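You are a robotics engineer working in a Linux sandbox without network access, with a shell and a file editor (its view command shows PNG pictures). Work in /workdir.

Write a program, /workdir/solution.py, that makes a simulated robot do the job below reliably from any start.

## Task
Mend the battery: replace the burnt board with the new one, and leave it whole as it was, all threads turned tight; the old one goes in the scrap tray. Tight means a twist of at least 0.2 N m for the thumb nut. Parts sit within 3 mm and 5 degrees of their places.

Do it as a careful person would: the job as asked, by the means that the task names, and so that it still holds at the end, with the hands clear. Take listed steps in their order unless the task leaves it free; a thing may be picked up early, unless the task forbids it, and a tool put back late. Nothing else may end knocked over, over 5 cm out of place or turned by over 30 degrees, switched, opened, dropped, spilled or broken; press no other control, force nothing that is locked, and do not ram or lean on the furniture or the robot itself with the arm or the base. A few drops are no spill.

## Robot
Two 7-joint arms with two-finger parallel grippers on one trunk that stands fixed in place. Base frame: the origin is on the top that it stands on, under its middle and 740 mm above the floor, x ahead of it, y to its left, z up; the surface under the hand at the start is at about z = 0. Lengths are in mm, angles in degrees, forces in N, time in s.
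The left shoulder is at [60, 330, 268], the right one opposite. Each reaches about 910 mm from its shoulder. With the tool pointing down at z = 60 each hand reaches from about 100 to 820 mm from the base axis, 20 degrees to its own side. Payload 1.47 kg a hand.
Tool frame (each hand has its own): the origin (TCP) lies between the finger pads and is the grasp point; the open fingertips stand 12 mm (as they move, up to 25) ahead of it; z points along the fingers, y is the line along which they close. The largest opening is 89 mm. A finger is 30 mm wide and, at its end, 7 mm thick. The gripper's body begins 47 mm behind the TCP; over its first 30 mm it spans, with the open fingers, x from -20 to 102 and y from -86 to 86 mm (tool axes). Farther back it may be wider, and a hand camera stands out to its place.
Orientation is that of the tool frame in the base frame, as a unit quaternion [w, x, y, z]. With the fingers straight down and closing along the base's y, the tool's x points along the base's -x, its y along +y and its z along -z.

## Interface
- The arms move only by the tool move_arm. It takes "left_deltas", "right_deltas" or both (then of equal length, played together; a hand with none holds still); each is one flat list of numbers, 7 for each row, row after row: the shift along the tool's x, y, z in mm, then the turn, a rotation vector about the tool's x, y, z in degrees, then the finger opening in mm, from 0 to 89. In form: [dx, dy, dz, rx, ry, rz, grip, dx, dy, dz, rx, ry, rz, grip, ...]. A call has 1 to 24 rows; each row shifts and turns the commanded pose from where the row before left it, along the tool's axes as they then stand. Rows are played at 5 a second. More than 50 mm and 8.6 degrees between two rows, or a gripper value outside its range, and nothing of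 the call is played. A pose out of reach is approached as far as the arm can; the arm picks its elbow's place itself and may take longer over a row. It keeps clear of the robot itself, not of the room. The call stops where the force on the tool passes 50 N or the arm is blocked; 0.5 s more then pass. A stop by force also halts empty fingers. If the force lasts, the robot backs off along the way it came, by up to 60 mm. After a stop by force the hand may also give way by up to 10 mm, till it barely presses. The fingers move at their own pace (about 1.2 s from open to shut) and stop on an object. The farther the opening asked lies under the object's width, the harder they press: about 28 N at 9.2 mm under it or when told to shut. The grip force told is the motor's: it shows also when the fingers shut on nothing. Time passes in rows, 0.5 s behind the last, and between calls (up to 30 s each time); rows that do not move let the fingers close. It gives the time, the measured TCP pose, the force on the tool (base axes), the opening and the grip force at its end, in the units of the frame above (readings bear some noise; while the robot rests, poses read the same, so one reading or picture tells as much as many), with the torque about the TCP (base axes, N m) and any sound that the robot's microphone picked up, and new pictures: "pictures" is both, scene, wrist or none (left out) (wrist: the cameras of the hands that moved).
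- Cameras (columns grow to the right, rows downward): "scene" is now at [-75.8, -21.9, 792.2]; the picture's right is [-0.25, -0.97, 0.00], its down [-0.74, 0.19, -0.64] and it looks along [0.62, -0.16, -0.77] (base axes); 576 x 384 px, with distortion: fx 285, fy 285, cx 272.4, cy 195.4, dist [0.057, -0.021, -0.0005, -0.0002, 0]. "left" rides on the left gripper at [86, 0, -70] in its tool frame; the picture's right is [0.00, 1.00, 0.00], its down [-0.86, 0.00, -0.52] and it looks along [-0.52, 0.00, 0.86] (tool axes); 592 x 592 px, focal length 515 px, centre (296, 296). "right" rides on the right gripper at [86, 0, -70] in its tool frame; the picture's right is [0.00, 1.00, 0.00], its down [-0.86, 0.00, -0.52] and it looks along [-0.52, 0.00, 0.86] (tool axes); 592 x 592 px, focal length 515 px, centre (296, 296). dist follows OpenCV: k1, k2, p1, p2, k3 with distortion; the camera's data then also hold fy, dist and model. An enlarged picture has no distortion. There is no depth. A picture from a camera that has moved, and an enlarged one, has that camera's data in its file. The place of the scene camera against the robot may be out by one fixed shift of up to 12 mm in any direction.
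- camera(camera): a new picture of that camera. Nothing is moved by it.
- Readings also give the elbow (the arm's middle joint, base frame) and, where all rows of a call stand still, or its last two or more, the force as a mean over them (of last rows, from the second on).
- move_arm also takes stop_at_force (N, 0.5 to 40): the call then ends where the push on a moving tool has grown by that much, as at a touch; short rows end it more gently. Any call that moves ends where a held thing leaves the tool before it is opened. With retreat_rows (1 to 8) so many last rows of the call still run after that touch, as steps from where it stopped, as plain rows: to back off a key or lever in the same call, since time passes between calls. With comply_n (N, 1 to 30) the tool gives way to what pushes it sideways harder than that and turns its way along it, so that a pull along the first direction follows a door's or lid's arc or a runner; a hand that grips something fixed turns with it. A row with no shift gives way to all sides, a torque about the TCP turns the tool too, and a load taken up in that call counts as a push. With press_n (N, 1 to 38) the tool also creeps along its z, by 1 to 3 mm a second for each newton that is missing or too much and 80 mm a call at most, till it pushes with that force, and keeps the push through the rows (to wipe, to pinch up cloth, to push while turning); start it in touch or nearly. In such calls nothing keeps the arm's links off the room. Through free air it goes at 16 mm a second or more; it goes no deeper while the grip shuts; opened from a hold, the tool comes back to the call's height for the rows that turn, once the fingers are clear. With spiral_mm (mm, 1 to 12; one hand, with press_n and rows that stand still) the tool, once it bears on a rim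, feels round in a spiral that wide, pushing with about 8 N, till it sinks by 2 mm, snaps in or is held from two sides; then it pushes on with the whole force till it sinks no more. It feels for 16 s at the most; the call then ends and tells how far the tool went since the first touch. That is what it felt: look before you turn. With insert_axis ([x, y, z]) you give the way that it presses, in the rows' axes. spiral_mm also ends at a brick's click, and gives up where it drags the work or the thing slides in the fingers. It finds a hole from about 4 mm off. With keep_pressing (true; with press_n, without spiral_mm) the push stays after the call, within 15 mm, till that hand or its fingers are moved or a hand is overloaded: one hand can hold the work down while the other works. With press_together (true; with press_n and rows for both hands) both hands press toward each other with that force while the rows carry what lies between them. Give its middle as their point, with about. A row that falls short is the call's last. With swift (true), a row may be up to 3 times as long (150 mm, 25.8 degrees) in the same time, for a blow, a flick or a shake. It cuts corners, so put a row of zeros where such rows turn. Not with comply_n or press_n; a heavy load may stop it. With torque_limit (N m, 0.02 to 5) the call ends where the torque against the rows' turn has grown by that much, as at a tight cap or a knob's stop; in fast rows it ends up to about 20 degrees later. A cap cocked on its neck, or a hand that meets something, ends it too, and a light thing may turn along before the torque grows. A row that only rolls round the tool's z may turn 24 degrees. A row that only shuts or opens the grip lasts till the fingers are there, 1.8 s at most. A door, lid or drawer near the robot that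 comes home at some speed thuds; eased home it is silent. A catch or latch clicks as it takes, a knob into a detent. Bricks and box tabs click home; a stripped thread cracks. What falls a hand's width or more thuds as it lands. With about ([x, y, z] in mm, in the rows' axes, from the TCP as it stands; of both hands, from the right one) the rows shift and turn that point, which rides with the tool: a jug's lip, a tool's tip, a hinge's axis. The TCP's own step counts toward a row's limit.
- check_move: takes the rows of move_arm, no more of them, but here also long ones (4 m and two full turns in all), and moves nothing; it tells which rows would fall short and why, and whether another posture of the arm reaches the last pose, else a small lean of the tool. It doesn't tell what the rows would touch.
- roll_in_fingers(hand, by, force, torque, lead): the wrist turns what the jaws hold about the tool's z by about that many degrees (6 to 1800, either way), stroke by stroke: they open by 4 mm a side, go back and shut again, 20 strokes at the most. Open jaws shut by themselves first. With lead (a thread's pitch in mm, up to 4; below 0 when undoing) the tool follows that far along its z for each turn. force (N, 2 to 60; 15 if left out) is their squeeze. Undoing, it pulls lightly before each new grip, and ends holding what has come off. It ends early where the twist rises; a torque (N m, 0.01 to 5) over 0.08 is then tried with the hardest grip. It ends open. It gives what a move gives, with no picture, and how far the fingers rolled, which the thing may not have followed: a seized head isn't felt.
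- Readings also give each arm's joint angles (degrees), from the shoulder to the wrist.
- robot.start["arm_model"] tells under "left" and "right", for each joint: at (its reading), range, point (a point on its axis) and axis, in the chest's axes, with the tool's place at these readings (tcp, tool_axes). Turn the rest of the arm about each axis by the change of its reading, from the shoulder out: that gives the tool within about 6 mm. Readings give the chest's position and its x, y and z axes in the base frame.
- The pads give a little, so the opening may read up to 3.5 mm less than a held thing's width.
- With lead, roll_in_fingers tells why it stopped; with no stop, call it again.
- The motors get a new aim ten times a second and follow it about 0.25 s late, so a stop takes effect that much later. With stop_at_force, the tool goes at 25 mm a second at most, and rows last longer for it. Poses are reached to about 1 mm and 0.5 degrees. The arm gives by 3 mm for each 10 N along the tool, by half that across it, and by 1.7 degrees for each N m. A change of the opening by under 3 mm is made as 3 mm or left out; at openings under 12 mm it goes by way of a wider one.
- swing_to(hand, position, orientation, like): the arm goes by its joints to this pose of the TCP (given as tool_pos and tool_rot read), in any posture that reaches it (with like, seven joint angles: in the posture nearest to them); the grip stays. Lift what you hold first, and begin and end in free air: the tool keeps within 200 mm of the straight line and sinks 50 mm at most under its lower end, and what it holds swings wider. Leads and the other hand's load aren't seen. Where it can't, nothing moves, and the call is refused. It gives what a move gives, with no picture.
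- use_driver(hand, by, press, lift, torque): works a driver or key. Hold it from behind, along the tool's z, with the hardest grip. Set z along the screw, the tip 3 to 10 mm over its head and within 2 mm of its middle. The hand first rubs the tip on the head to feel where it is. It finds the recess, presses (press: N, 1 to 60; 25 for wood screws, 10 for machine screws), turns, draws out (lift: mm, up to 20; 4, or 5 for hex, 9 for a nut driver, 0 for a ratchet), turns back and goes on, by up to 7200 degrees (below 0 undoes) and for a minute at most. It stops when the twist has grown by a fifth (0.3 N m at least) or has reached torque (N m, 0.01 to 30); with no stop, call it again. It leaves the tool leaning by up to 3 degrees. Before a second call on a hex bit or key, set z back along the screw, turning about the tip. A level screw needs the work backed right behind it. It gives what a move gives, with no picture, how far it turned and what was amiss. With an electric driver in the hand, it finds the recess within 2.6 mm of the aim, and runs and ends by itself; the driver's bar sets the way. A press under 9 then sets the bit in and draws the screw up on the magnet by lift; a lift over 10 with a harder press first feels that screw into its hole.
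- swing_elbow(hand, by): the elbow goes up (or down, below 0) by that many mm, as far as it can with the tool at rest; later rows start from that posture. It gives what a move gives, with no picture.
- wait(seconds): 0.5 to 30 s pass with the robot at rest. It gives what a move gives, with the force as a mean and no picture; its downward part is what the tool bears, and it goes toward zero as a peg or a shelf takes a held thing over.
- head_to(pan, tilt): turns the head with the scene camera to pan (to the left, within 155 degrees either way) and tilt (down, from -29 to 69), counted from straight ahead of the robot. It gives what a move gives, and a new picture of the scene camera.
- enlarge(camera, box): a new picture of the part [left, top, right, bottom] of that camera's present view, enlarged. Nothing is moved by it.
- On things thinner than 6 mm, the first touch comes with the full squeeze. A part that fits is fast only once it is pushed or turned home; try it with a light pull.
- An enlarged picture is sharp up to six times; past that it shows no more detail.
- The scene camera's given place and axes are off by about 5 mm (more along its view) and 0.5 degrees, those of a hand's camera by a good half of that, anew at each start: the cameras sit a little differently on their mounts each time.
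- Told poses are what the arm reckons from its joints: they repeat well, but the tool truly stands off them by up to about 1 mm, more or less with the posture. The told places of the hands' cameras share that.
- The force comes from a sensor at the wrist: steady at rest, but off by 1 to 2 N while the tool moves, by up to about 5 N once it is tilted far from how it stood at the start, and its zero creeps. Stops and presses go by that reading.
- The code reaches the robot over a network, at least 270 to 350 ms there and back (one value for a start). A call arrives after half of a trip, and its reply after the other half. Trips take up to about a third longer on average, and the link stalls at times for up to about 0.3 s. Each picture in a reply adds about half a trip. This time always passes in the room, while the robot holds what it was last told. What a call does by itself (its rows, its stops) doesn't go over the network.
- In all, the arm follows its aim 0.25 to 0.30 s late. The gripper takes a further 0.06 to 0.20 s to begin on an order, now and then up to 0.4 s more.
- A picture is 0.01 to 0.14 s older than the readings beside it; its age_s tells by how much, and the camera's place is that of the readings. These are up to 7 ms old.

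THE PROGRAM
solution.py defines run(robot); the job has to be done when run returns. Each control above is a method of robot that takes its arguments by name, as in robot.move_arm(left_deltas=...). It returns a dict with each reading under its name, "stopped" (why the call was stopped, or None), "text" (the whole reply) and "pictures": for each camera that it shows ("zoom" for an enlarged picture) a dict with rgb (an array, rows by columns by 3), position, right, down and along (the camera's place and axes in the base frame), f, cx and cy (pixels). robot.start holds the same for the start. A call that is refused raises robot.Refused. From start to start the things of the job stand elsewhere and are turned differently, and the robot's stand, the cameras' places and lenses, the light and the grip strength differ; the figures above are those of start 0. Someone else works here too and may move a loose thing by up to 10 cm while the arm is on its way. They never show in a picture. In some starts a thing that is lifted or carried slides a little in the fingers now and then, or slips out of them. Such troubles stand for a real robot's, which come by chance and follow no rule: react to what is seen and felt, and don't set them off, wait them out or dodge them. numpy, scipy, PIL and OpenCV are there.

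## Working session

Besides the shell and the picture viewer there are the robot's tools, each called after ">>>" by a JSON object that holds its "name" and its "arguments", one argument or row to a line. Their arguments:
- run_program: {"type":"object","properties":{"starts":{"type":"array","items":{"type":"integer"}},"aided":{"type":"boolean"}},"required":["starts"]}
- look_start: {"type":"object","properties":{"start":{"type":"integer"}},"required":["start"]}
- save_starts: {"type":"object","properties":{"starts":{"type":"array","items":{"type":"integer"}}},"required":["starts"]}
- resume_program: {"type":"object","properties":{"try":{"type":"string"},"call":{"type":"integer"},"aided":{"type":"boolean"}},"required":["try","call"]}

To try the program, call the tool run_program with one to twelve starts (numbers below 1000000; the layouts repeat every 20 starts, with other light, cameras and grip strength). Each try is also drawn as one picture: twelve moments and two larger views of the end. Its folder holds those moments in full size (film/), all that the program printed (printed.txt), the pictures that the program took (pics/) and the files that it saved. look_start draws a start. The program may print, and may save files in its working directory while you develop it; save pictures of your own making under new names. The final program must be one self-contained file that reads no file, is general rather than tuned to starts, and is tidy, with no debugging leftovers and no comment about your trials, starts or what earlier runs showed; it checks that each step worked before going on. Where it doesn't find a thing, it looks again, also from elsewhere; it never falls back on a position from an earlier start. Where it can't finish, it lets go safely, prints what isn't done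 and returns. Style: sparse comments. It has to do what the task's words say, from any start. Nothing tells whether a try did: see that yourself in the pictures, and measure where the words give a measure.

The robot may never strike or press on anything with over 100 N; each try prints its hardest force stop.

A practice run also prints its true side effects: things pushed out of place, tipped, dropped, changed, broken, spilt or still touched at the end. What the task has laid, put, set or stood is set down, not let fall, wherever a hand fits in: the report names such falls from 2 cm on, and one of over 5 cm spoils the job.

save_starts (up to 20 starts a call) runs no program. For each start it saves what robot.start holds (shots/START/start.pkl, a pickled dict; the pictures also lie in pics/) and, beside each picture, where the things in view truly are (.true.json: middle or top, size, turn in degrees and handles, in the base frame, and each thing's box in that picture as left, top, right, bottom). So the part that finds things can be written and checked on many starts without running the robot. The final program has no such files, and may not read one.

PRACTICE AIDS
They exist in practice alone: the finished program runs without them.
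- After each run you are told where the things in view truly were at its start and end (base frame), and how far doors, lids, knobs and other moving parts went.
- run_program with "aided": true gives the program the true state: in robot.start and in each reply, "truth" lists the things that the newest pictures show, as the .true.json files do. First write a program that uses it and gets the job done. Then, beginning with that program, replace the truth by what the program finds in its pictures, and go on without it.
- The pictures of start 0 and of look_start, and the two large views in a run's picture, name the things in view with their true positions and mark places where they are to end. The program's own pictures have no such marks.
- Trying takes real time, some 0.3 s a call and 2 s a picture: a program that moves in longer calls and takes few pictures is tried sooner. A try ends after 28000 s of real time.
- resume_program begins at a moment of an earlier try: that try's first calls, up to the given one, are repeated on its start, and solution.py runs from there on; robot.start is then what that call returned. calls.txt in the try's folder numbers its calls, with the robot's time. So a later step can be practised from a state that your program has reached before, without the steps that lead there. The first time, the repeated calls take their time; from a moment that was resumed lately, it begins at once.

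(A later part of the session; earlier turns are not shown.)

View /workdir/tmp/scenes0.png

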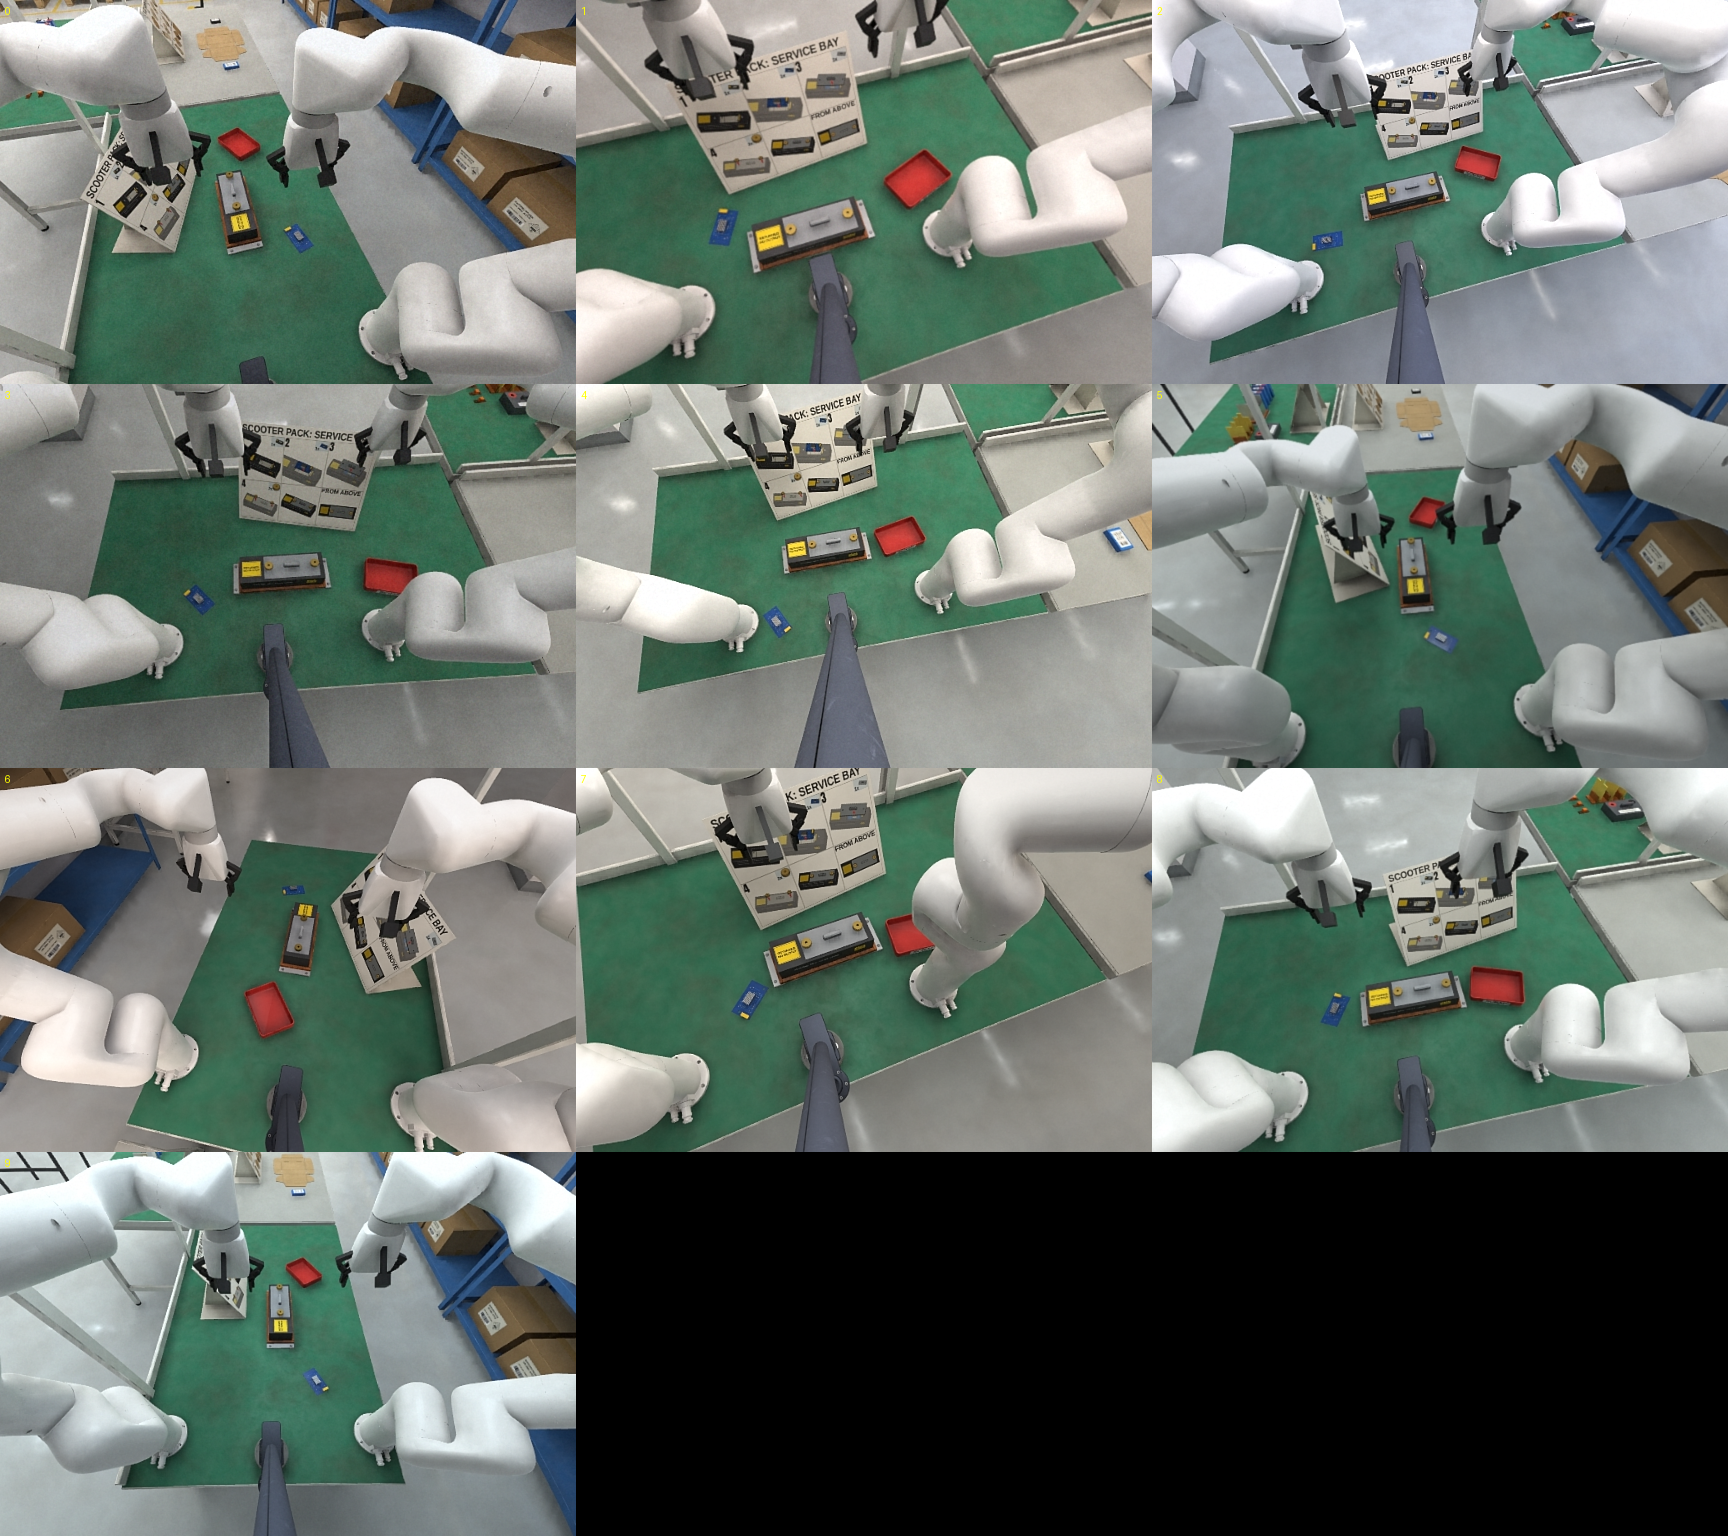

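View /workdir/tmp/scenes1.png

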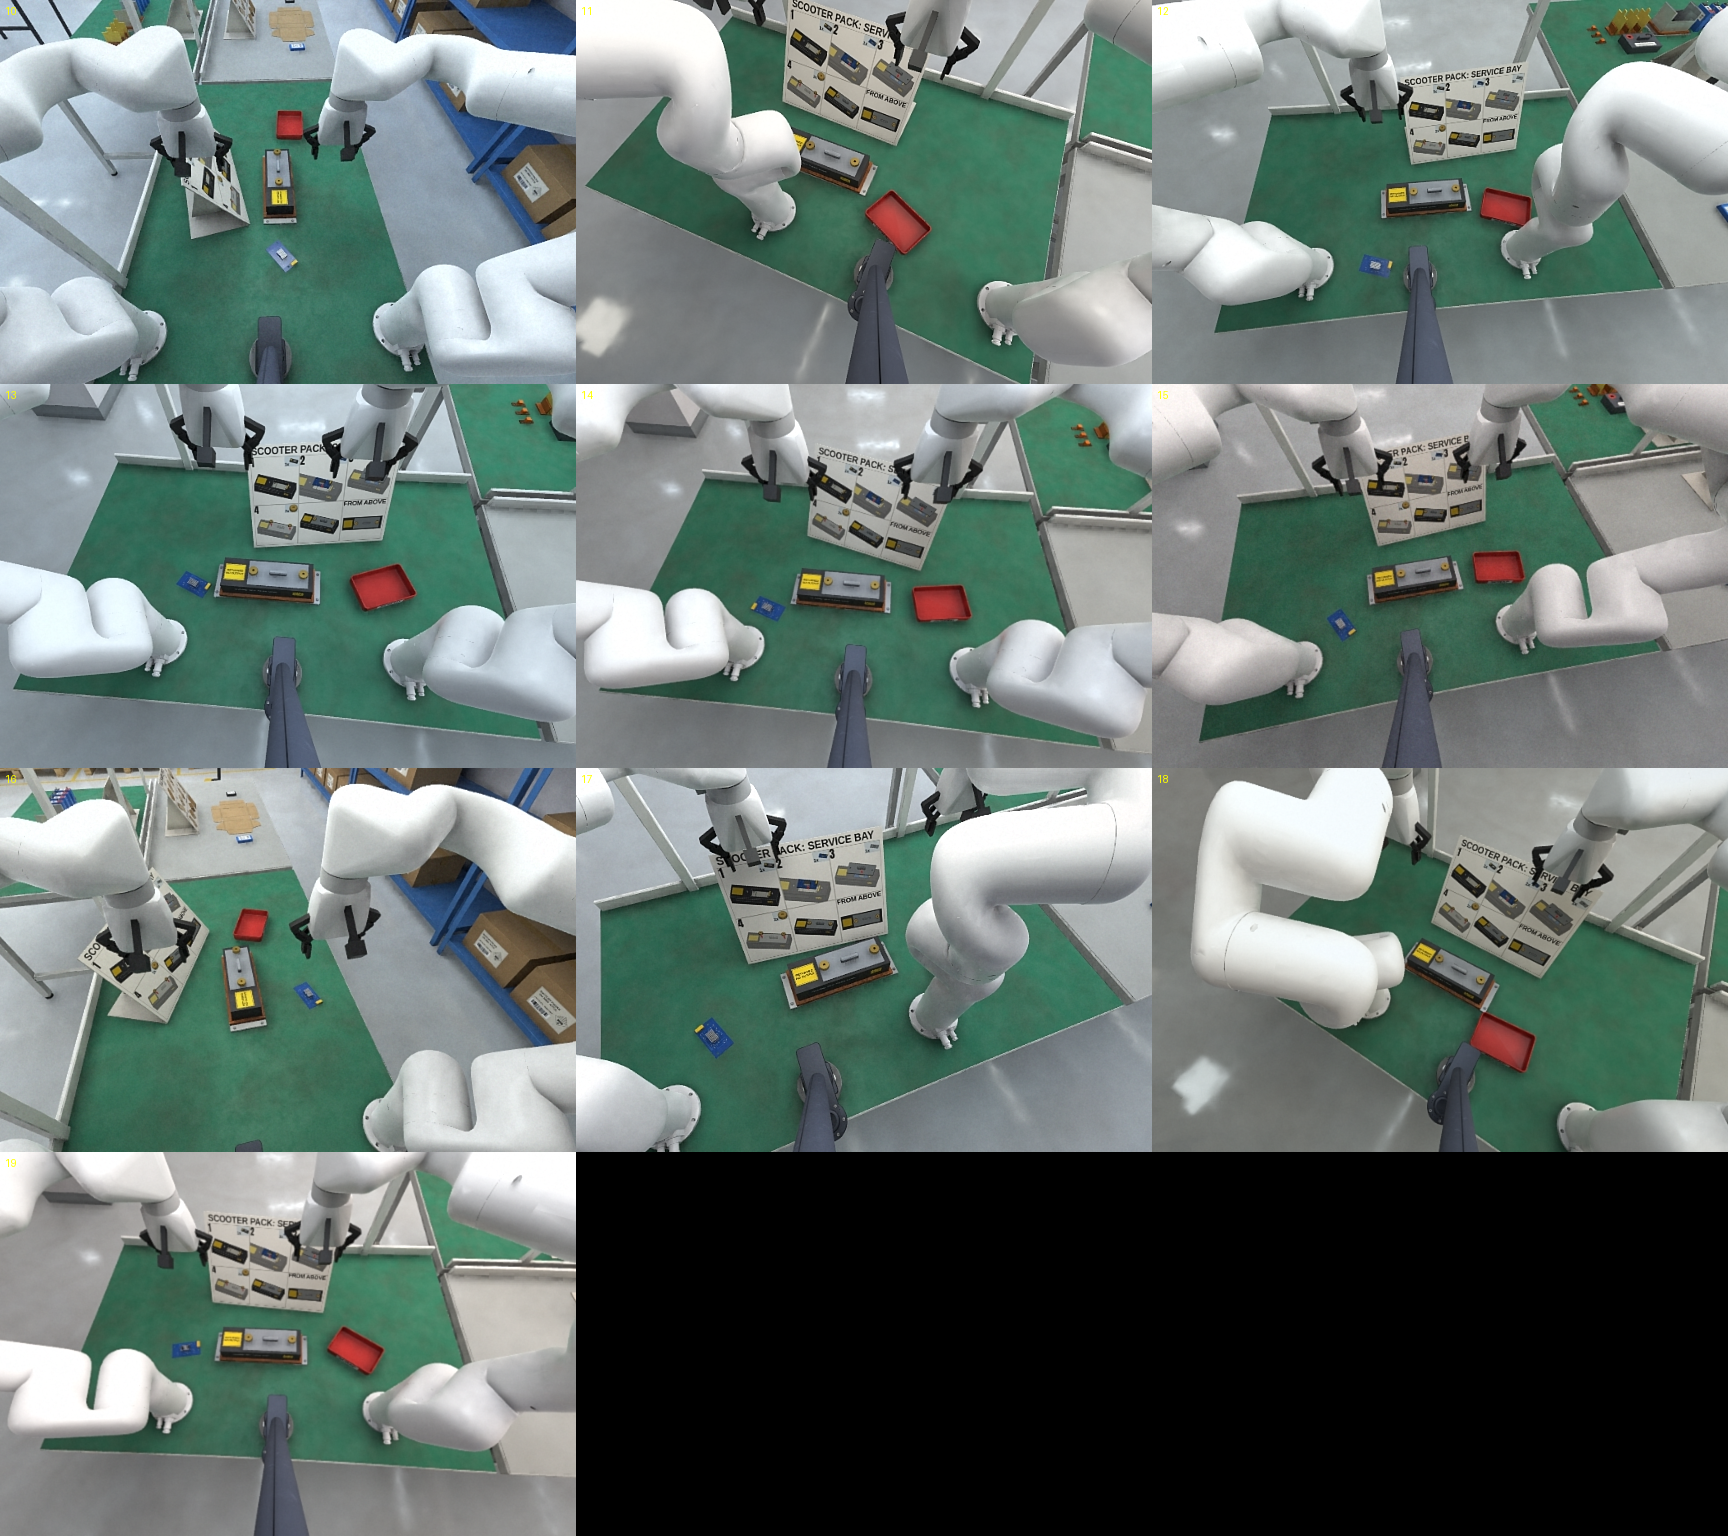

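```bash
cd /workdir; python3 -c "
import json,pickle,glob
for i in range(20):
    th={}
    for f in glob.glob(f'shots/{i}/pics/*.true.json'):
        for t in json.load(open(f))['things']:
            th[(t['name'],tuple(t.get('centre',t.get('top'))))]=t
    d=pickle.load(open(f'shots/{i}/start.pkl','rb'))
    print(i,'L',d['left_tool_pos'],'R',d['right_tool_pos'],d['head pan, tilt'],d['chest position'])
    for k,t in sorted(th.items()): print('    ',k,t['size'],t['yaw'])
"
```

```text
0 L [383.8, 75.9, 374.7] R [340.8, -193.1, 338.0] [-14.5, 50.0] [0.1, 0.0, 268.0]
     ('leaflet', (661.0, 206.0, 133.0)) [420.0, 193.0, 265.0] -16.0
     ('new board', (386.0, -210.0, 8.0)) [96.0, 52.0, 16.0] 16.0
     ('scooter pack', (540.0, -40.0, 44.0)) [260.0, 90.0, 72.0] 0.0
     ('scrap', (873.0, -109.0, 4.0)) [154.0, 104.0] 27.0
     ('service hatch', (570.0, -40.0, 79.0)) [170.0, 76.0, 21.0] 0.0
     ('thumb nut', (500.0, -40.0, 79.0)) [26.0, 26.0, 15.0] 0.0
     ('thumb nut', (640.0, -40.0, 79.0)) [26.0, 26.0, 15.0] 0.0
1 L [380.6, 92.7, 331.4] R [381.9, -260.8, 337.9] [-17.1, 65.5] [-0.1, -0.1, 268.0]
     ('leaflet', (458.0, 0.0, 133.0)) [420.0, 193.0, 265.0] -83.0
     ('new board', (249.0, 224.0, 8.0)) [96.0, 52.0, 16.0] -23.0
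     ('scooter pack', (160.0, 10.0, 44.0)) [260.0, 90.0, 72.0] -90.0
     ('scrap', (226.0, -312.0, 4.0)) [154.0, 104.0] -69.0
     ('scrap tray', (226.0, -312.0, 15.0)) [160.0, 110.0, 30.0] -69.0
     ('service hatch', (160.0, -20.0, 79.0)) [170.0, 76.0, 21.0] -90.0
     ('thumb nut', (160.0, -90.0, 79.0)) [26.0, 26.0, 15.0] -90.0
     ('thumb nut', (160.0, 50.0, 79.0)) [26.0, 26.0, 15.0] -90.0
2 L [317.9, 40.8, 376.0] R [439.9, -340.8, 272.8] [-14.9, 65.3] [-0.0, 0.1, 267.8]
     ('leaflet', (555.0, -210.0, 133.0)) [420.0, 193.0, 265.0] -84.0
     ('new board', (170.0, 247.0, 8.0)) [96.0, 52.0, 16.0] 87.0
     ('scooter pack', (260.0, -40.0, 44.0)) [260.0, 90.0, 72.0] -90.0
     ('scrap', (327.0, -346.0, 4.0)) [154.0, 104.0] -123.0
     ('scrap tray', (327.0, -346.0, 15.0)) [160.0, 110.0, 30.0] -123.0
     ('service hatch', (260.0, -70.0, 79.0)) [170.0, 76.0, 21.0] -90.0
     ('thumb nut', (260.0, -140.0, 79.0)) [26.0, 26.0, 15.0] -90.0
     ('thumb nut', (260.0, 0.0, 79.0)) [26.0, 26.0, 15.0] -90.0
3 L [381.4, 88.7, 342.5] R [461.9, -312.0, 270.0] [-3.7, 66.0] [-0.1, 0.0, 267.8]
     ('leaflet', (554.0, -131.0, 133.0)) [420.0, 193.0, 265.0] -102.0
     ('new board', (197.0, 228.0, 8.0)) [96.0, 52.0, 16.0] 42.0
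     ('scooter pack', (260.0, -40.0, 44.0)) [260.0, 90.0, 72.0] -90.0
     ('scrap', (223.0, -388.0, 4.0)) [154.0, 104.0] -104.0
     ('scrap tray', (223.0, -388.0, 15.0)) [160.0, 110.0, 30.0] -104.0
     ('service hatch', (260.0, -70.0, 79.0)) [170.0, 76.0, 21.0] -90.0
     ('thumb nut', (260.0, -140.0, 79.0)) [26.0, 26.0, 15.0] -90.0
     ('thumb nut', (260.0, 0.0, 79.0)) [26.0, 26.0, 15.0] -90.0
4 L [450.3, 106.3, 279.6] R [423.9, -185.6, 270.5] [-10.9, 71.1] [0.1, 0.1, 268.1]
     ('leaflet', (565.0, -12.0, 133.0)) [420.0, 193.0, 265.0] -78.0
     ('new board', (43.0, 207.0, 8.0)) [96.0, 52.0, 16.0] -151.0
     ('scooter pack', (260.0, 10.0, 44.0)) [260.0, 90.0, 72.0] -90.0
     ('scrap', (268.0, -262.0, 4.0)) [154.0, 104.0] -79.0
     ('scrap tray', (268.0, -262.0, 15.0)) [160.0, 110.0, 30.0] -79.0
     ('service hatch', (260.0, -20.0, 79.0)) [170.0, 76.0, 21.0] -90.0
     ('thumb nut', (260.0, -90.0, 79.0)) [26.0, 26.0, 15.0] -90.0
     ('thumb nut', (260.0, 50.0, 79.0)) [26.0, 26.0, 15.0] -90.0
5 L [453.4, 88.6, 270.3] R [352.4, -170.5, 368.3] [-5.3, 52.7] [0.2, 0.0, 268.0]
     ('leaflet', (679.0, 201.0, 133.0)) [420.0, 193.0, 265.0] 17.0
     ('new board', (282.0, -103.0, 8.0)) [96.0, 52.0, 16.0] 54.0
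     ('scooter pack', (540.0, -40.0, 44.0)) [260.0, 90.0, 72.0] 0.0
     ('scrap', (875.0, -126.0, 4.0)) [154.0, 104.0] -29.0
     ('service hatch', (570.0, -40.0, 79.0)) [170.0, 76.0, 21.0] 0.0
     ('thumb nut', (500.0, -40.0, 79.0)) [26.0, 26.0, 15.0] 0.0
     ('thumb nut', (640.0, -40.0, 79.0)) [26.0, 26.0, 15.0] 0.0
6 L [460.2, 297.2, 290.9] R [370.2, -129.0, 329.4] [11.4, 55.9] [-0.1, -0.0, 268.1]
     ('leaflet', (604.0, -224.0, 133.0)) [420.0, 193.0, 265.0] -160.0
     ('new board', (835.0, 110.0, 8.0)) [96.0, 52.0, 16.0] 108.0
     ('scooter pack', (560.0, 40.0, 44.0)) [260.0, 90.0, 72.0] 180.0
     ('scrap', (250.0, 99.0, 4.0)) [154.0, 104.0] -146.0
     ('scrap tray', (250.0, 99.0, 15.0)) [160.0, 110.0, 30.0] -146.0
     ('service hatch', (530.0, 40.0, 79.0)) [170.0, 76.0, 21.0] 180.0
     ('thumb nut', (460.0, 40.0, 79.0)) [26.0, 26.0, 15.0] 180.0
     ('thumb nut', (600.0, 40.0, 79.0)) [26.0, 26.0, 15.0] 180.0
7 L [389.3, -43.1, 284.3] R [445.0, -493.5, 352.0] [-21.4, 67.3] [-0.0, 0.0, 268.0]
     ('leaflet', (509.0, -139.0, 133.0)) [420.0, 193.0, 265.0] -82.0
     ('new board', (197.0, 135.0, 8.0)) [96.0, 52.0, 16.0] 133.0
     ('scooter pack', (260.0, -90.0, 44.0)) [260.0, 90.0, 72.0] -90.0
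     ('scrap', (214.0, -356.0, 4.0)) [154.0, 104.0] -96.0
     ('scrap tray', (214.0, -356.0, 15.0)) [160.0, 110.0, 30.0] -96.0
     ('service hatch', (260.0, -120.0, 79.0)) [170.0, 76.0, 21.0] -90.0
     ('thumb nut', (260.0, -190.0, 79.0)) [26.0, 26.0, 15.0] -90.0
     ('thumb nut', (260.0, -50.0, 79.0)) [26.0, 26.0, 15.0] -90.0
8 L [378.8, 100.1, 303.5] R [332.7, -206.1, 369.1] [-11.2, 59.3] [-0.1, 0.0, 268.0]
     ('leaflet', (518.0, -229.0, 133.0)) [420.0, 193.0, 265.0] -79.0
     ('new board', (276.0, 194.0, 8.0)) [96.0, 52.0, 16.0] -26.0
     ('scooter pack', (260.0, -40.0, 44.0)) [260.0, 90.0, 72.0] -90.0
     ('scrap', (252.0, -303.0, 4.0)) [154.0, 104.0] -108.0
     ('scrap tray', (252.0, -303.0, 15.0)) [160.0, 110.0, 30.0] -108.0
     ('service hatch', (260.0, -70.0, 79.0)) [170.0, 76.0, 21.0] -90.0
     ('thumb nut', (260.0, -140.0, 79.0)) [26.0, 26.0, 15.0] -90.0
     ('thumb nut', (260.0, 0.0, 79.0)) [26.0, 26.0, 15.0] -90.0
9 L [377.9, 101.1, 339.2] R [390.3, -247.6, 342.3] [-0.8, 58.2] [-0.1, 0.0, 268.1]
     ('new board', (242.0, -164.0, 8.0)) [96.0, 52.0, 16.0] -152.0
     ('scooter pack', (540.0, -40.0, 44.0)) [260.0, 90.0, 72.0] 0.0
     ('scrap', (806.0, -163.0, 4.0)) [154.0, 104.0] 32.0
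     ('service hatch', (570.0, -40.0, 79.0)) [170.0, 76.0, 21.0] 0.0
     ('thumb nut', (500.0, -40.0, 79.0)) [26.0, 26.0, 15.0] 0.0
     ('thumb nut', (640.0, -40.0, 79.0)) [26.0, 26.0, 15.0] 0.0
10 L [359.9, 154.9, 322.4] R [427.4, -177.9, 284.1] [-0.8, 53.4] [-0.0, 0.2, 268.0]
     ('leaflet', (563.0, 204.0, 133.0)) [420.0, 193.0, 265.0] 14.0
     ('new board', (271.0, -40.0, 8.0)) [96.0, 52.0, 16.0] -142.0
     ('scooter pack', (540.0, -40.0, 44.0)) [260.0, 90.0, 72.0] 0.0
     ('scrap', (872.0, -102.0, 4.0)) [154.0, 104.0] -4.0
     ('service hatch', (570.0, -40.0, 79.0)) [170.0, 76.0, 21.0] 0.0
     ('thumb nut', (500.0, -40.0, 79.0)) [26.0, 26.0, 15.0] 0.0
     ('thumb nut', (640.0, -40.0, 79.0)) [26.0, 26.0, 15.0] 0.0
11 L [407.4, 517.8, 312.2] R [384.4, 71.8, 344.6] [22.6, 67.5] [0.1, 0.1, 268.1]
     ('leaflet', (512.0, 282.0, 133.0)) [420.0, 193.0, 265.0] -92.0
     ('scooter pack', (260.0, 260.0, 44.0)) [260.0, 90.0, 72.0] -90.0
     ('scrap', (164.0, -11.0, 4.0)) [154.0, 104.0] -116.0
     ('scrap tray', (164.0, -11.0, 15.0)) [160.0, 110.0, 30.0] -116.0
     ('service hatch', (260.0, 230.0, 79.0)) [170.0, 76.0, 21.0] -90.0
     ('thumb nut', (260.0, 160.0, 79.0)) [26.0, 26.0, 15.0] -90.0
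     ('thumb nut', (260.0, 300.0, 79.0)) [26.0, 26.0, 15.0] -90.0
12 L [385.9, 65.7, 301.7] R [255.6, -679.8, 300.7] [-5.2, 63.6] [0.0, -0.1, 268.0]
     ('leaflet', (532.0, -201.0, 133.0)) [420.0, 193.0, 265.0] -85.0
     ('new board', (49.0, 136.0, 8.0)) [96.0, 52.0, 16.0] -108.0
     ('scooter pack', (260.0, -40.0, 44.0)) [260.0, 90.0, 72.0] -90.0
     ('scrap', (204.0, -313.0, 4.0)) [154.0, 104.0] -110.0
     ('service hatch', (260.0, -70.0, 79.0)) [170.0, 76.0, 21.0] -90.0
     ('thumb nut', (260.0, -140.0, 79.0)) [26.0, 26.0, 15.0] -90.0
     ('thumb nut', (260.0, 0.0, 79.0)) [26.0, 26.0, 15.0] -90.0
13 L [359.8, 153.5, 370.4] R [371.7, -124.6, 351.9] [5.0, 64.1] [0.1, 0.1, 268.2]
     ('leaflet', (512.0, -76.0, 133.0)) [420.0, 193.0, 265.0] -81.0
     ('new board', (241.0, 285.0, 8.0)) [96.0, 52.0, 16.0] -114.0
     ('scooter pack', (260.0, 60.0, 44.0)) [260.0, 90.0, 72.0] -90.0
     ('scrap', (272.0, -278.0, 4.0)) [154.0, 104.0] -69.0
     ('scrap tray', (272.0, -278.0, 15.0)) [160.0, 110.0, 30.0] -69.0
     ('service hatch', (260.0, 30.0, 79.0)) [170.0, 76.0, 21.0] -90.0
     ('thumb nut', (260.0, -40.0, 79.0)) [26.0, 26.0, 15.0] -90.0
     ('thumb nut', (260.0, 100.0, 79.0)) [26.0, 26.0, 15.0] -90.0
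14 L [349.2, 177.0, 342.3] R [370.2, -127.9, 347.0] [6.2, 62.7] [-0.1, -0.0, 268.0]
     ('leaflet', (515.0, -17.0, 133.0)) [420.0, 193.0, 265.0] -105.0
     ('new board', (186.0, 286.0, 8.0)) [96.0, 52.0, 16.0] 72.0
     ('scooter pack', (260.0, 60.0, 44.0)) [260.0, 90.0, 72.0] -90.0
     ('scrap', (250.0, -250.0, 4.0)) [154.0, 104.0] -82.0
     ('scrap tray', (250.0, -250.0, 15.0)) [160.0, 110.0, 30.0] -82.0
     ('service hatch', (260.0, 30.0, 79.0)) [170.0, 76.0, 21.0] -90.0
     ('thumb nut', (260.0, -40.0, 79.0)) [26.0, 26.0, 15.0] -90.0
     ('thumb nut', (260.0, 100.0, 79.0)) [26.0, 26.0, 15.0] -90.0
15 L [387.4, 59.3, 326.1] R [388.7, -250.3, 311.8] [-9.7, 64.6] [0.2, 0.0, 267.9]
     ('leaflet', (544.0, -130.0, 133.0)) [420.0, 193.0, 265.0] -84.0
     ('new board', (157.0, 210.0, 8.0)) [96.0, 52.0, 16.0] -151.0
     ('scooter pack', (260.0, -40.0, 44.0)) [260.0, 90.0, 72.0] -90.0
     ('scrap', (260.0, -329.0, 4.0)) [154.0, 104.0] -99.0
     ('scrap tray', (260.0, -329.0, 15.0)) [160.0, 110.0, 30.0] -99.0
     ('service hatch', (260.0, -70.0, 79.0)) [170.0, 76.0, 21.0] -90.0
     ('thumb nut', (260.0, -140.0, 79.0)) [26.0, 26.0, 15.0] -90.0
     ('thumb nut', (260.0, 0.0, 79.0)) [26.0, 26.0, 15.0] -90.0
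16 L [373.0, 119.1, 359.8] R [323.1, -220.8, 371.5] [-11.8, 48.1] [-0.1, -0.1, 268.0]
     ('leaflet', (682.0, 213.0, 133.0)) [420.0, 193.0, 265.0] -21.0
     ('new board', (467.0, -246.0, 8.0)) [96.0, 52.0, 16.0] -161.0
     ('scooter pack', (540.0, -40.0, 44.0)) [260.0, 90.0, 72.0] 0.0
     ('scrap', (832.0, -117.0, 4.0)) [154.0, 104.0] -21.0
     ('service hatch', (570.0, -40.0, 79.0)) [170.0, 76.0, 21.0] 0.0
     ('thumb nut', (500.0, -40.0, 79.0)) [26.0, 26.0, 15.0] 0.0
     ('thumb nut', (640.0, -40.0, 79.0)) [26.0, 26.0, 15.0] 0.0
17 L [462.5, -17.6, 286.5] R [421.6, -482.3, 278.0] [-20.1, 61.8] [0.1, 0.2, 267.9]
     ('leaflet', (453.0, -125.0, 133.0)) [420.0, 193.0, 265.0] -96.0
     ('new board', (204.0, 217.0, 8.0)) [96.0, 52.0, 16.0] 25.0
     ('scooter pack', (260.0, -140.0, 44.0)) [260.0, 90.0, 72.0] -90.0
     ('service hatch', (260.0, -170.0, 79.0)) [170.0, 76.0, 21.0] -90.0
     ('thumb nut', (260.0, -240.0, 79.0)) [26.0, 26.0, 15.0] -90.0
     ('thumb nut', (260.0, -100.0, 79.0)) [26.0, 26.0, 15.0] -90.0
18 L [346.6, 380.6, 334.0] R [463.0, 7.7, 308.6] [31.1, 62.2] [-0.0, -0.1, 268.1]
     ('leaflet', (506.0, 106.0, 133.0)) [420.0, 193.0, 265.0] -91.0
     ('new board', (224.0, 428.0, 8.0)) [96.0, 52.0, 16.0] -143.0
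     ('scooter pack', (260.0, 160.0, 44.0)) [260.0, 90.0, 72.0] -90.0
     ('scrap', (152.0, -72.0, 4.0)) [154.0, 104.0] -86.0
     ('scrap tray', (152.0, -72.0, 15.0)) [160.0, 110.0, 30.0] -86.0
     ('service hatch', (260.0, 130.0, 79.0)) [170.0, 76.0, 21.0] -90.0
     ('thumb nut', (260.0, 60.0, 79.0)) [26.0, 26.0, 15.0] -90.0
     ('thumb nut', (260.0, 200.0, 79.0)) [26.0, 26.0, 15.0] -90.0
19 L [384.2, 258.5, 287.0] R [382.7, -84.5, 317.7] [2.0, 65.1] [0.1, -0.2, 267.9]
     ('leaflet', (527.0, 44.0, 133.0)) [420.0, 193.0, 265.0] -94.0
     ('new board', (246.0, 323.0, 8.0)) [96.0, 52.0, 16.0] -79.0
     ('scooter pack', (260.0, 60.0, 44.0)) [260.0, 90.0, 72.0] -90.0
     ('scrap', (262.0, -259.0, 4.0)) [154.0, 104.0] -123.0
     ('scrap tray', (262.0, -259.0, 15.0)) [160.0, 110.0, 30.0] -123.0
     ('service hatch', (260.0, 30.0, 79.0)) [170.0, 76.0, 21.0] -90.0
     ('thumb nut', (260.0, -40.0, 79.0)) [26.0, 26.0, 15.0] -90.0
     ('thumb nut', (260.0, 100.0, 79.0)) [26.0, 26.0, 15.0] -90.0
```

```bash
cd /workdir; cat > solution.py <<'EOF'
import numpy as np
def run(robot):
    r = robot.enlarge(camera="scene", box=[110, 30, 300, 200])
    print(r["text"])
    for b in ([120,70,200,140],[170,60,250,130],[215,55,295,125],[130,120,210,190],[175,110,255,180],[220,100,300,170]):
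        r = robot.enlarge(camera="scene", box=b)
    print({k:(v if k!='pictures' else {c:{a:(b.shape if a=='rgb' else b) for a,b in p.items()} for c,p in v.items()}) for k,v in r.items()})
    print([m for m in dir(robot) if not m.startswith('_')])
EOF
```

```text
(no output)
```

>>> {"name": "run_program", "arguments": {
  "starts": [1],
  "aided": true
}}

```text
start 1: the program ran to its end; ended at 4 s after 7 calls; force stops 0; side effects: none; picture: runs/003_start1/film.png
truly, at the start (base frame, mm): new board middle [249.0, 224.0, 8.0], turned -23.0 degrees; service hatch middle [160.0, -20.0, 79.0], turned -90.0 degrees; thumb nut middle [160.0, 50.0, 79.0], turned -90.0 degrees; thumb nut middle [160.0, -90.0, 79.0], turned -90.0 degrees; scrap top [226.0, -312.0, 4.0], turned -69.0 degrees; leaflet middle [458.0, 0.0, 133.0], turned -83.0 degrees; scrap tray middle [226.0, -312.0, 15.0], turned -69.0 degrees; scooter pack middle [160.0, 10.0, 44.0], turned -90.0 degrees
truly, at the end (base frame, mm): new board middle [249.0, 224.0, 8.0], turned -23.0 degrees; service hatch middle [160.0, -20.0, 79.0], turned -90.0 degrees; thumb nut middle [160.0, 50.0, 79.0], turned -90.0 degrees; thumb nut middle [160.0, -90.0, 79.0], turned -90.0 degrees; scrap top [226.0, -312.0, 4.0], turned -69.0 degrees; leaflet middle [458.0, 0.0, 133.0], turned -83.0 degrees; scrap tray middle [226.0, -312.0, 15.0], turned -69.0 degrees; scooter pack middle [160.0, 10.0, 44.0], turned -90.0 degrees
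2.29 times; it has an f, cx and cy of its own
{'stopped': None, 'text': '5.53 times; it has an f, cx and cy of its own', '5.53 times; it has an f, cx and cy of its own': '', 'truth': [{'name': 'new board', 'centre': [249.0, 224.0, 8.0], 'size': [96.0, 52.0, 16.0], 'yaw': -23.0, 'tilt': 0, 'foot_top_z': [0.0, 16.0]}, {'name': 'service hatch', 'centre': [160.0, -20.0, 79.0], 'size': [170.0, 76.0, 21.0], 'yaw': -90.0, 'tilt': 0, 'foot_top_z': [68.0, 89.0]}, {'name': 'thumb nut', 'centre': [160.0, 50.0, 79.0], 'size': [26.0, 26.0, 15.0], 'yaw': -90.0, 'tilt': 0, 'foot_top_z': [72.0, 87.0]}, {'name': 'thumb nut', 'centre': [160.0, -90.0, 79.0], 'size': [26.0, 26.0, 15.0], 'yaw': -90.0, 'tilt': 0, 'foot_top_z': [72.0, 87.0]}, {'name': 'scrap', 'top': [226.0, -312.0, 4.0], 'size': [154.0, 104.0], 'yaw': -69.0}, {'name': 'leaflet', 'centre': [458.0, 0.0, 133.0], 'size': [420.0, 193.0, 265.0], 'yaw': -83.0, 'tilt': 0, 'foot_top_z': [0.0, 265.0]}, {'name': 'scrap tray', 'centre': [226.0, -312.0, 15.0], 'size': [160.0, 110.0, 30.0], 'yaw': -69.0, 'tilt': 0, 'foot_top_z': [0.0, 30.0]}, {'name': 'scooter pack', 'centre': [160.0, 10.0, 44.0], 'size': [260.0, 90.0, 72.0], 'yaw': -90.0, 'tilt': 0, 'foot_top_z': [8.0, 80.0]}], 'pictures': {'zoom': {'position': array([-96.4, -19.5, 771.3]), 'right': array([-0.2938, -0.9559,  0.    ]), 'down': array([-0.8697,  0.2673, -0.4149]), 'along': array([ 0.3966, -0.1219, -0.9099]), 'f': 1653.8, 'cx': 356.4, 'cy': 524.0, 'age_s': 0.074, 'rgb': (384, 576, 3)}}}
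['Refused', 'start']
```

```bash
cd /workdir; ls -R runs/003_start1; cat runs/003_start1/calls.txt; python3 -c "
from PIL import Image
import glob
fs=sorted(glob.glob('runs/003_start1/pics/*zoom.png'))
W=Image.new('RGB',(576*3,384*3))
for j,f in enumerate(fs):
    W.paste(Image.open(f),((j%3)*576,(j//3)*384))
W.save('tmp/a.png')
"
```

```text
runs/003_start1:
calls.txt
film
film.png
pics
printed.txt
solution.py

runs/003_start1/film:
00_0s.png
01_0s.png
02_0s.png
03_0s.png
04_0s.png
05_0s.png
06_4s.png
07_4s.png
08_4s.png
09_4s.png
10_4s.png
11_4s.png

runs/003_start1/pics:
000_left.json
000_left.png
000_right.json
000_right.png
000_scene.json
000_scene.png
001_zoom.json
001_zoom.png
002_zoom.json
002_zoom.png
003_zoom.json
003_zoom.png
004_zoom.json
004_zoom.png
005_zoom.json
005_zoom.png
006_zoom.json
006_zoom.png
007_zoom.json
007_zoom.png
1 0.2 s enlarge
2 0.7 s enlarge
3 1.2 s enlarge
4 1.7 s enlarge
5 2.2 s enlarge
6 2.7 s enlarge
7 3.2 s enlarge
```

View /workdir/tmp/a.png

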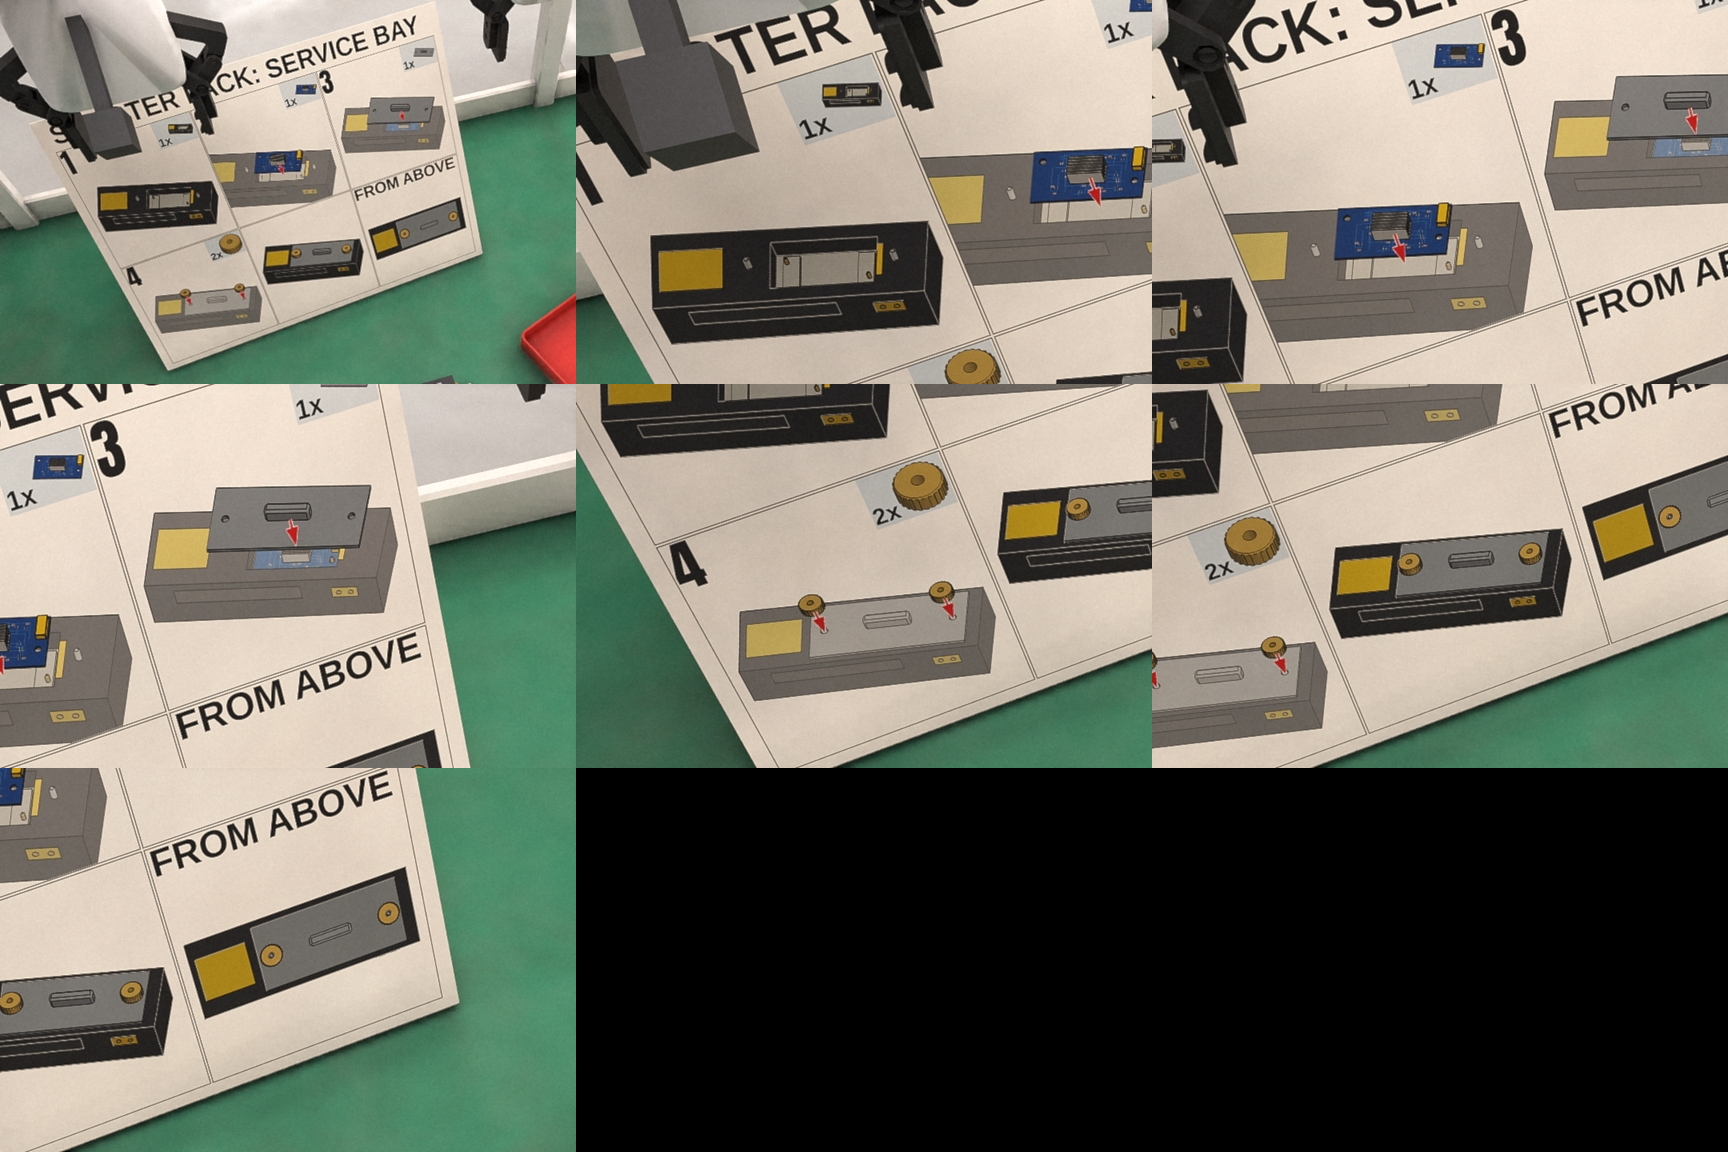

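```bash
cd /workdir; mkdir -p dev; cat > dev/lib0.py <<'EOF'
import numpy as np, pickle
from scipy.spatial.transform import Rotation as Rot
np.set_printoptions(precision=2, suppress=True, linewidth=200)

def down(yaw, lean=0.0, toward=0.0):
    c, s = np.cos(np.radians(yaw)), np.sin(np.radians(yaw))
    R = np.array([[c, s, 0], [s, -c, 0], [0, 0, -1.0]])
    t = np.radians(toward)
    return Rot.from_rotvec(np.radians(lean) * np.array([np.sin(t), -np.cos(t), 0])).as_matrix() @ R

class Arm:
    def __init__(s, robot, side):
        s.robot, s.side = robot, side
        s.grip = 89.0
        s.take(robot.start)
    def take(s, r):
        s.r = r
        s.p = np.array(r[s.side + "_tool_pos"], float)
        q = r[s.side + "_tool_rot"]
        s.R = Rot.from_quat([q[1], q[2], q[3], q[0]]).as_matrix()
        s.q = np.array(r[s.side + "_joint angles"])
        s.f = np.array(r[s.side + "_force"]); s.m = np.array(r[s.side + "_moment"])
        s.gap = r[s.side + "_finger_gap"]; s.gf = r[s.side + "_grip_force"]
        return r
    def yaw(s): return np.degrees(np.arctan2(s.R[1,0], s.R[0,0]))
    def rows(s, p, R, step=40., ang=8.0, grip=None, via=None):
        if grip is not None: s.grip = grip
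        p0, R0 = s.p, s.R
        rv = Rot.from_matrix(R0.T @ R).as_rotvec()
        n = int(max(1, np.ceil(np.linalg.norm(p - p0) / step), np.ceil(np.degrees(np.linalg.norm(rv)) / ang)))
        out = []; Rp = R0
        for i in range(n):
            out.append(list(Rp.T @ (p - p0) / n) + list(np.degrees(rv) / n) + [s.grip])
            Rp = Rp @ Rot.from_rotvec(rv / n).as_matrix()
        return out
    def play(s, rows, **k):
        for i in range(0, len(rows), 24):
            kk = dict(k)
            if i + 24 < len(rows): kk.pop("pictures", None)
            r = s.take(s.robot.move_arm(**{s.side + "_deltas": [float(v) for row in rows[i:i+24] for v in row]}, **kk))
            if r["stopped"]: print("STOPPED", r["stopped"]); break
        return r
    def go(s, p=None, R=None, step=40., grip=None, **k):
        p = s.p if p is None else np.array(p, float); R = s.R if R is None else R
        r = s.play(s.rows(p, R, step=step, grip=grip), **k)
        s.say("go err %s %.2f" % (s.p - p, np.degrees(Rot.from_matrix(s.R.T @ R).magnitude())))
        return r
    def say(s, t=""):
        print(s.side, t, "| p", s.p, "yaw %.1f" % s.yaw(), "q", s.q, "F", s.f, "M", s.m, "gap", s.gap, s.gf, "t", s.r["clock"])
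    def setgrip(s, g, **k):
        s.grip = g
        r = s.play([[0,0,0,0,0,0,g]], **k); s.say("grip %s" % g); return r
def truth(r, name): return [t for t in r.get("truth", []) if t["name"] == name]
def ptruth(r):
    for t in r.get("truth", []):
        if t["name"] not in ("leaflet","scrap","scrap tray","scooter pack"): print("   T", t["name"], t.get("centre"), t.get("size"), t.get("yaw"), t.get("tilt"), {k:v for k,v in t.items() if k not in ("name","centre","size","yaw","tilt","box")})
EOF
cat > dev/p1.py <<'EOF'

def run(robot):
    L, R = Arm(robot, "left"), Arm(robot, "right")
    L.go([340, 330, 380], down(180))
    R.go([300, -200, 350], down(180))
    R.go([260, -140, 300], down(90))
    R.go([260, -140, 300], down(0), pictures="both")
    print(R.r["text"])
    R.go([260, -140, 300], down(-90), pictures="wrist")
    R.go([260, -140, 160], down(-90), pictures="wrist")
    R.go([260, -140, 160], down(-90), grip=40, pictures="wrist")
    robot.enlarge(camera="right", box=[200, 200, 400, 400])
    print(robot.check_move(right_deltas=[float(v) for r in R.rows(np.array([900,-300,100.]), down(-90), step=400) for v in r]))
    print(robot.check_move(right_deltas=[float(v) for r in R.rows(np.array([260,-140,100.]), down(-90), step=400) for v in r]))
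    R.go([260, -140, 110], down(-90), pictures="wrist")
    R.go([260, -140, 70], down(-90), stop_at_force=5, pictures="both")
    print(R.r["text"])
    ptruth(R.r)
EOF
cat dev/lib0.py dev/p1.py > solution.py
```

```text
(no output)
```

>>> {"name": "run_program", "arguments": {
  "starts": [3],
  "aided": true
}}

```text
start 3: the program ran to its end; ended at 23 s after 12 calls; force stops 0; side effects: rp hatch is still touched; picture: runs/004_start3/film.png
truly, at the start (base frame, mm): new board middle [197.0, 228.0, 8.0], turned 42.0 degrees; service hatch middle [260.0, -70.0, 79.0], turned -90.0 degrees; thumb nut middle [260.0, 0.0, 79.0], turned -90.0 degrees; thumb nut middle [260.0, -140.0, 79.0], turned -90.0 degrees; scrap top [223.0, -388.0, 4.0], turned -104.0 degrees; leaflet middle [554.0, -131.0, 133.0], turned -102.0 degrees; scooter pack middle [260.0, -40.0, 44.0], turned -90.0 degrees; scrap tray middle [223.0, -388.0, 15.0], turned -104.0 degrees
truly, at the end (base frame, mm): new board middle [197.0, 228.0, 8.0], turned 42.0 degrees; service hatch middle [260.0, -70.0, 79.0], turned -90.0 degrees; thumb nut middle [260.0, 0.0, 79.0], turned -90.0 degrees; thumb nut middle [260.0, -140.0, 79.0], turned -90.0 degrees; scooter pack middle [260.0, -40.0, 44.0], turned -90.0 degrees; scrap tray middle [223.0, -388.0, 15.0], turned -104.0 degrees; leaflet middle [554.0, -131.0, 133.0], turned -102.0 degrees
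7.0]}, {'name': 'thumb nut', 'centre': [260.0, -140.0, 79.0], 'size': [26.0, 26.0, 15.0], 'yaw': -90.0, 'tilt': 0, 'foot_top_z': [72.0, 87.0]}, {'name': 'scrap', 'top': [223.0, -388.0, 4.0], 'size': [154.0, 104.0], 'yaw': -104.0}, {'name': 'scooter pack', 'centre': [260.0, -40.0, 44.0], 'size': [260.0, 90.0, 72.0], 'yaw': -90.0, 'tilt': 0, 'foot_top_z': [8.0, 80.0]}, {'name': 'scrap tray', 'centre': [223.0, -388.0, 15.0], 'size': [160.0, 110.0, 30.0], 'yaw': -104.0, 'tilt': 0, 'foot_top_z': [0.0, 30.0]}, {'name': 'leaflet', 'centre': [554.0, -131.0, 133.0], 'size': [420.0, 193.0, 265.0], 'yaw': -102.0, 'tilt': 0, 'foot_top_z': [0.0, 265.0]}], 'pictures': {}}
right go err [ 0.2 -0.2  0.2] 0.18 | p [ 260.2 -140.2  110.2] yaw -89.9 q [ -2.1 -40.5  49.6 162.5  38.3  53.2 104.3] F [ 0.  -0.5 -0.1] M [0.07 0.01 0.  ] gap 39.6 0.0 t 20.6
STOPPED stopped in row 2 (right hand): the force on the tool changed by as much as was asked; the commanded pose now lies on the row's line, as far along as the tool got
right go err [ 0.2 -0.4 26.1] 0.14 | p [ 260.2 -140.4   96.1] yaw -89.9 q [ -2.7 -37.8  51.7 163.4  39.3  49.4 104.2] F [-0.2 -1.2  1.7] M [0.01 0.04 0.01] gap 39.6 0.4 t 22.6
clock: 22.6
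left_tool_pos: [339.8, 330.0, 380.3]
left_tool_rot: [0.0, 0.0, 1.0, 0.0]
left_force: [-0.2, -0.1, 0.1]
left_moment: [0.02, -0.04, -0.01]
left_finger_gap: 88.9
left_grip_force: 0.1
left_joint angles: [37.7, -41.9, -22.7, 123.7, -15.0, 95.7, -161.1]
left_elbow: [-54.0, 444.1, 518.0]
right_tool_pos: [260.2, -140.4, 96.1]
right_tool_rot: [-0.001, 0.708, -0.707, 0.0]
right_force: [-0.2, -1.2, 1.7]
right_moment: [0.01, 0.04, 0.01]
right_finger_gap: 39.6
right_grip_force: 0.4
right_joint angles: [-2.7, -37.8, 51.7, 163.4, 39.3, 49.4, 104.2]
right_elbow: [-91.8, -282.0, 519.9]
right joints allow a turn about the tool's z of: [90.0, -350.0]
chest position: [-0.1, 0.0, 267.8]
chest axes: [[1.0, 0.0, 0.0], [0.0, 1.0, 0.0], [0.0, 0.0, 1.0]]
head pan, tilt: [-3.7, 66.0]
stopped in row 2 (right hand): the force on the tool changed by as much as was asked; the commanded pose now lies on the row's line, as far along as the tool got
   T new board [197.0, 228.0, 8.0] [96.0, 52.0, 16.0] 42.0 0 {'foot_top_z': [0.0, 16.0]}
   T service hatch [260.0, -70.0, 79.0] [170.0, 76.0, 21.0] -90.0 0 {'foot_top_z': [68.0, 89.0]}
   T thumb nut [260.0, 0.0, 79.0] [26.0, 26.0, 15.0] -90.0 0 {'foot_top_z': [72.0, 87.0]}
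   T thumb nut [260.0, -140.0, 79.0] [26.0, 26.0, 15.0] -90.0 0 {'foot_top_z': [72.0, 87.0]}
```

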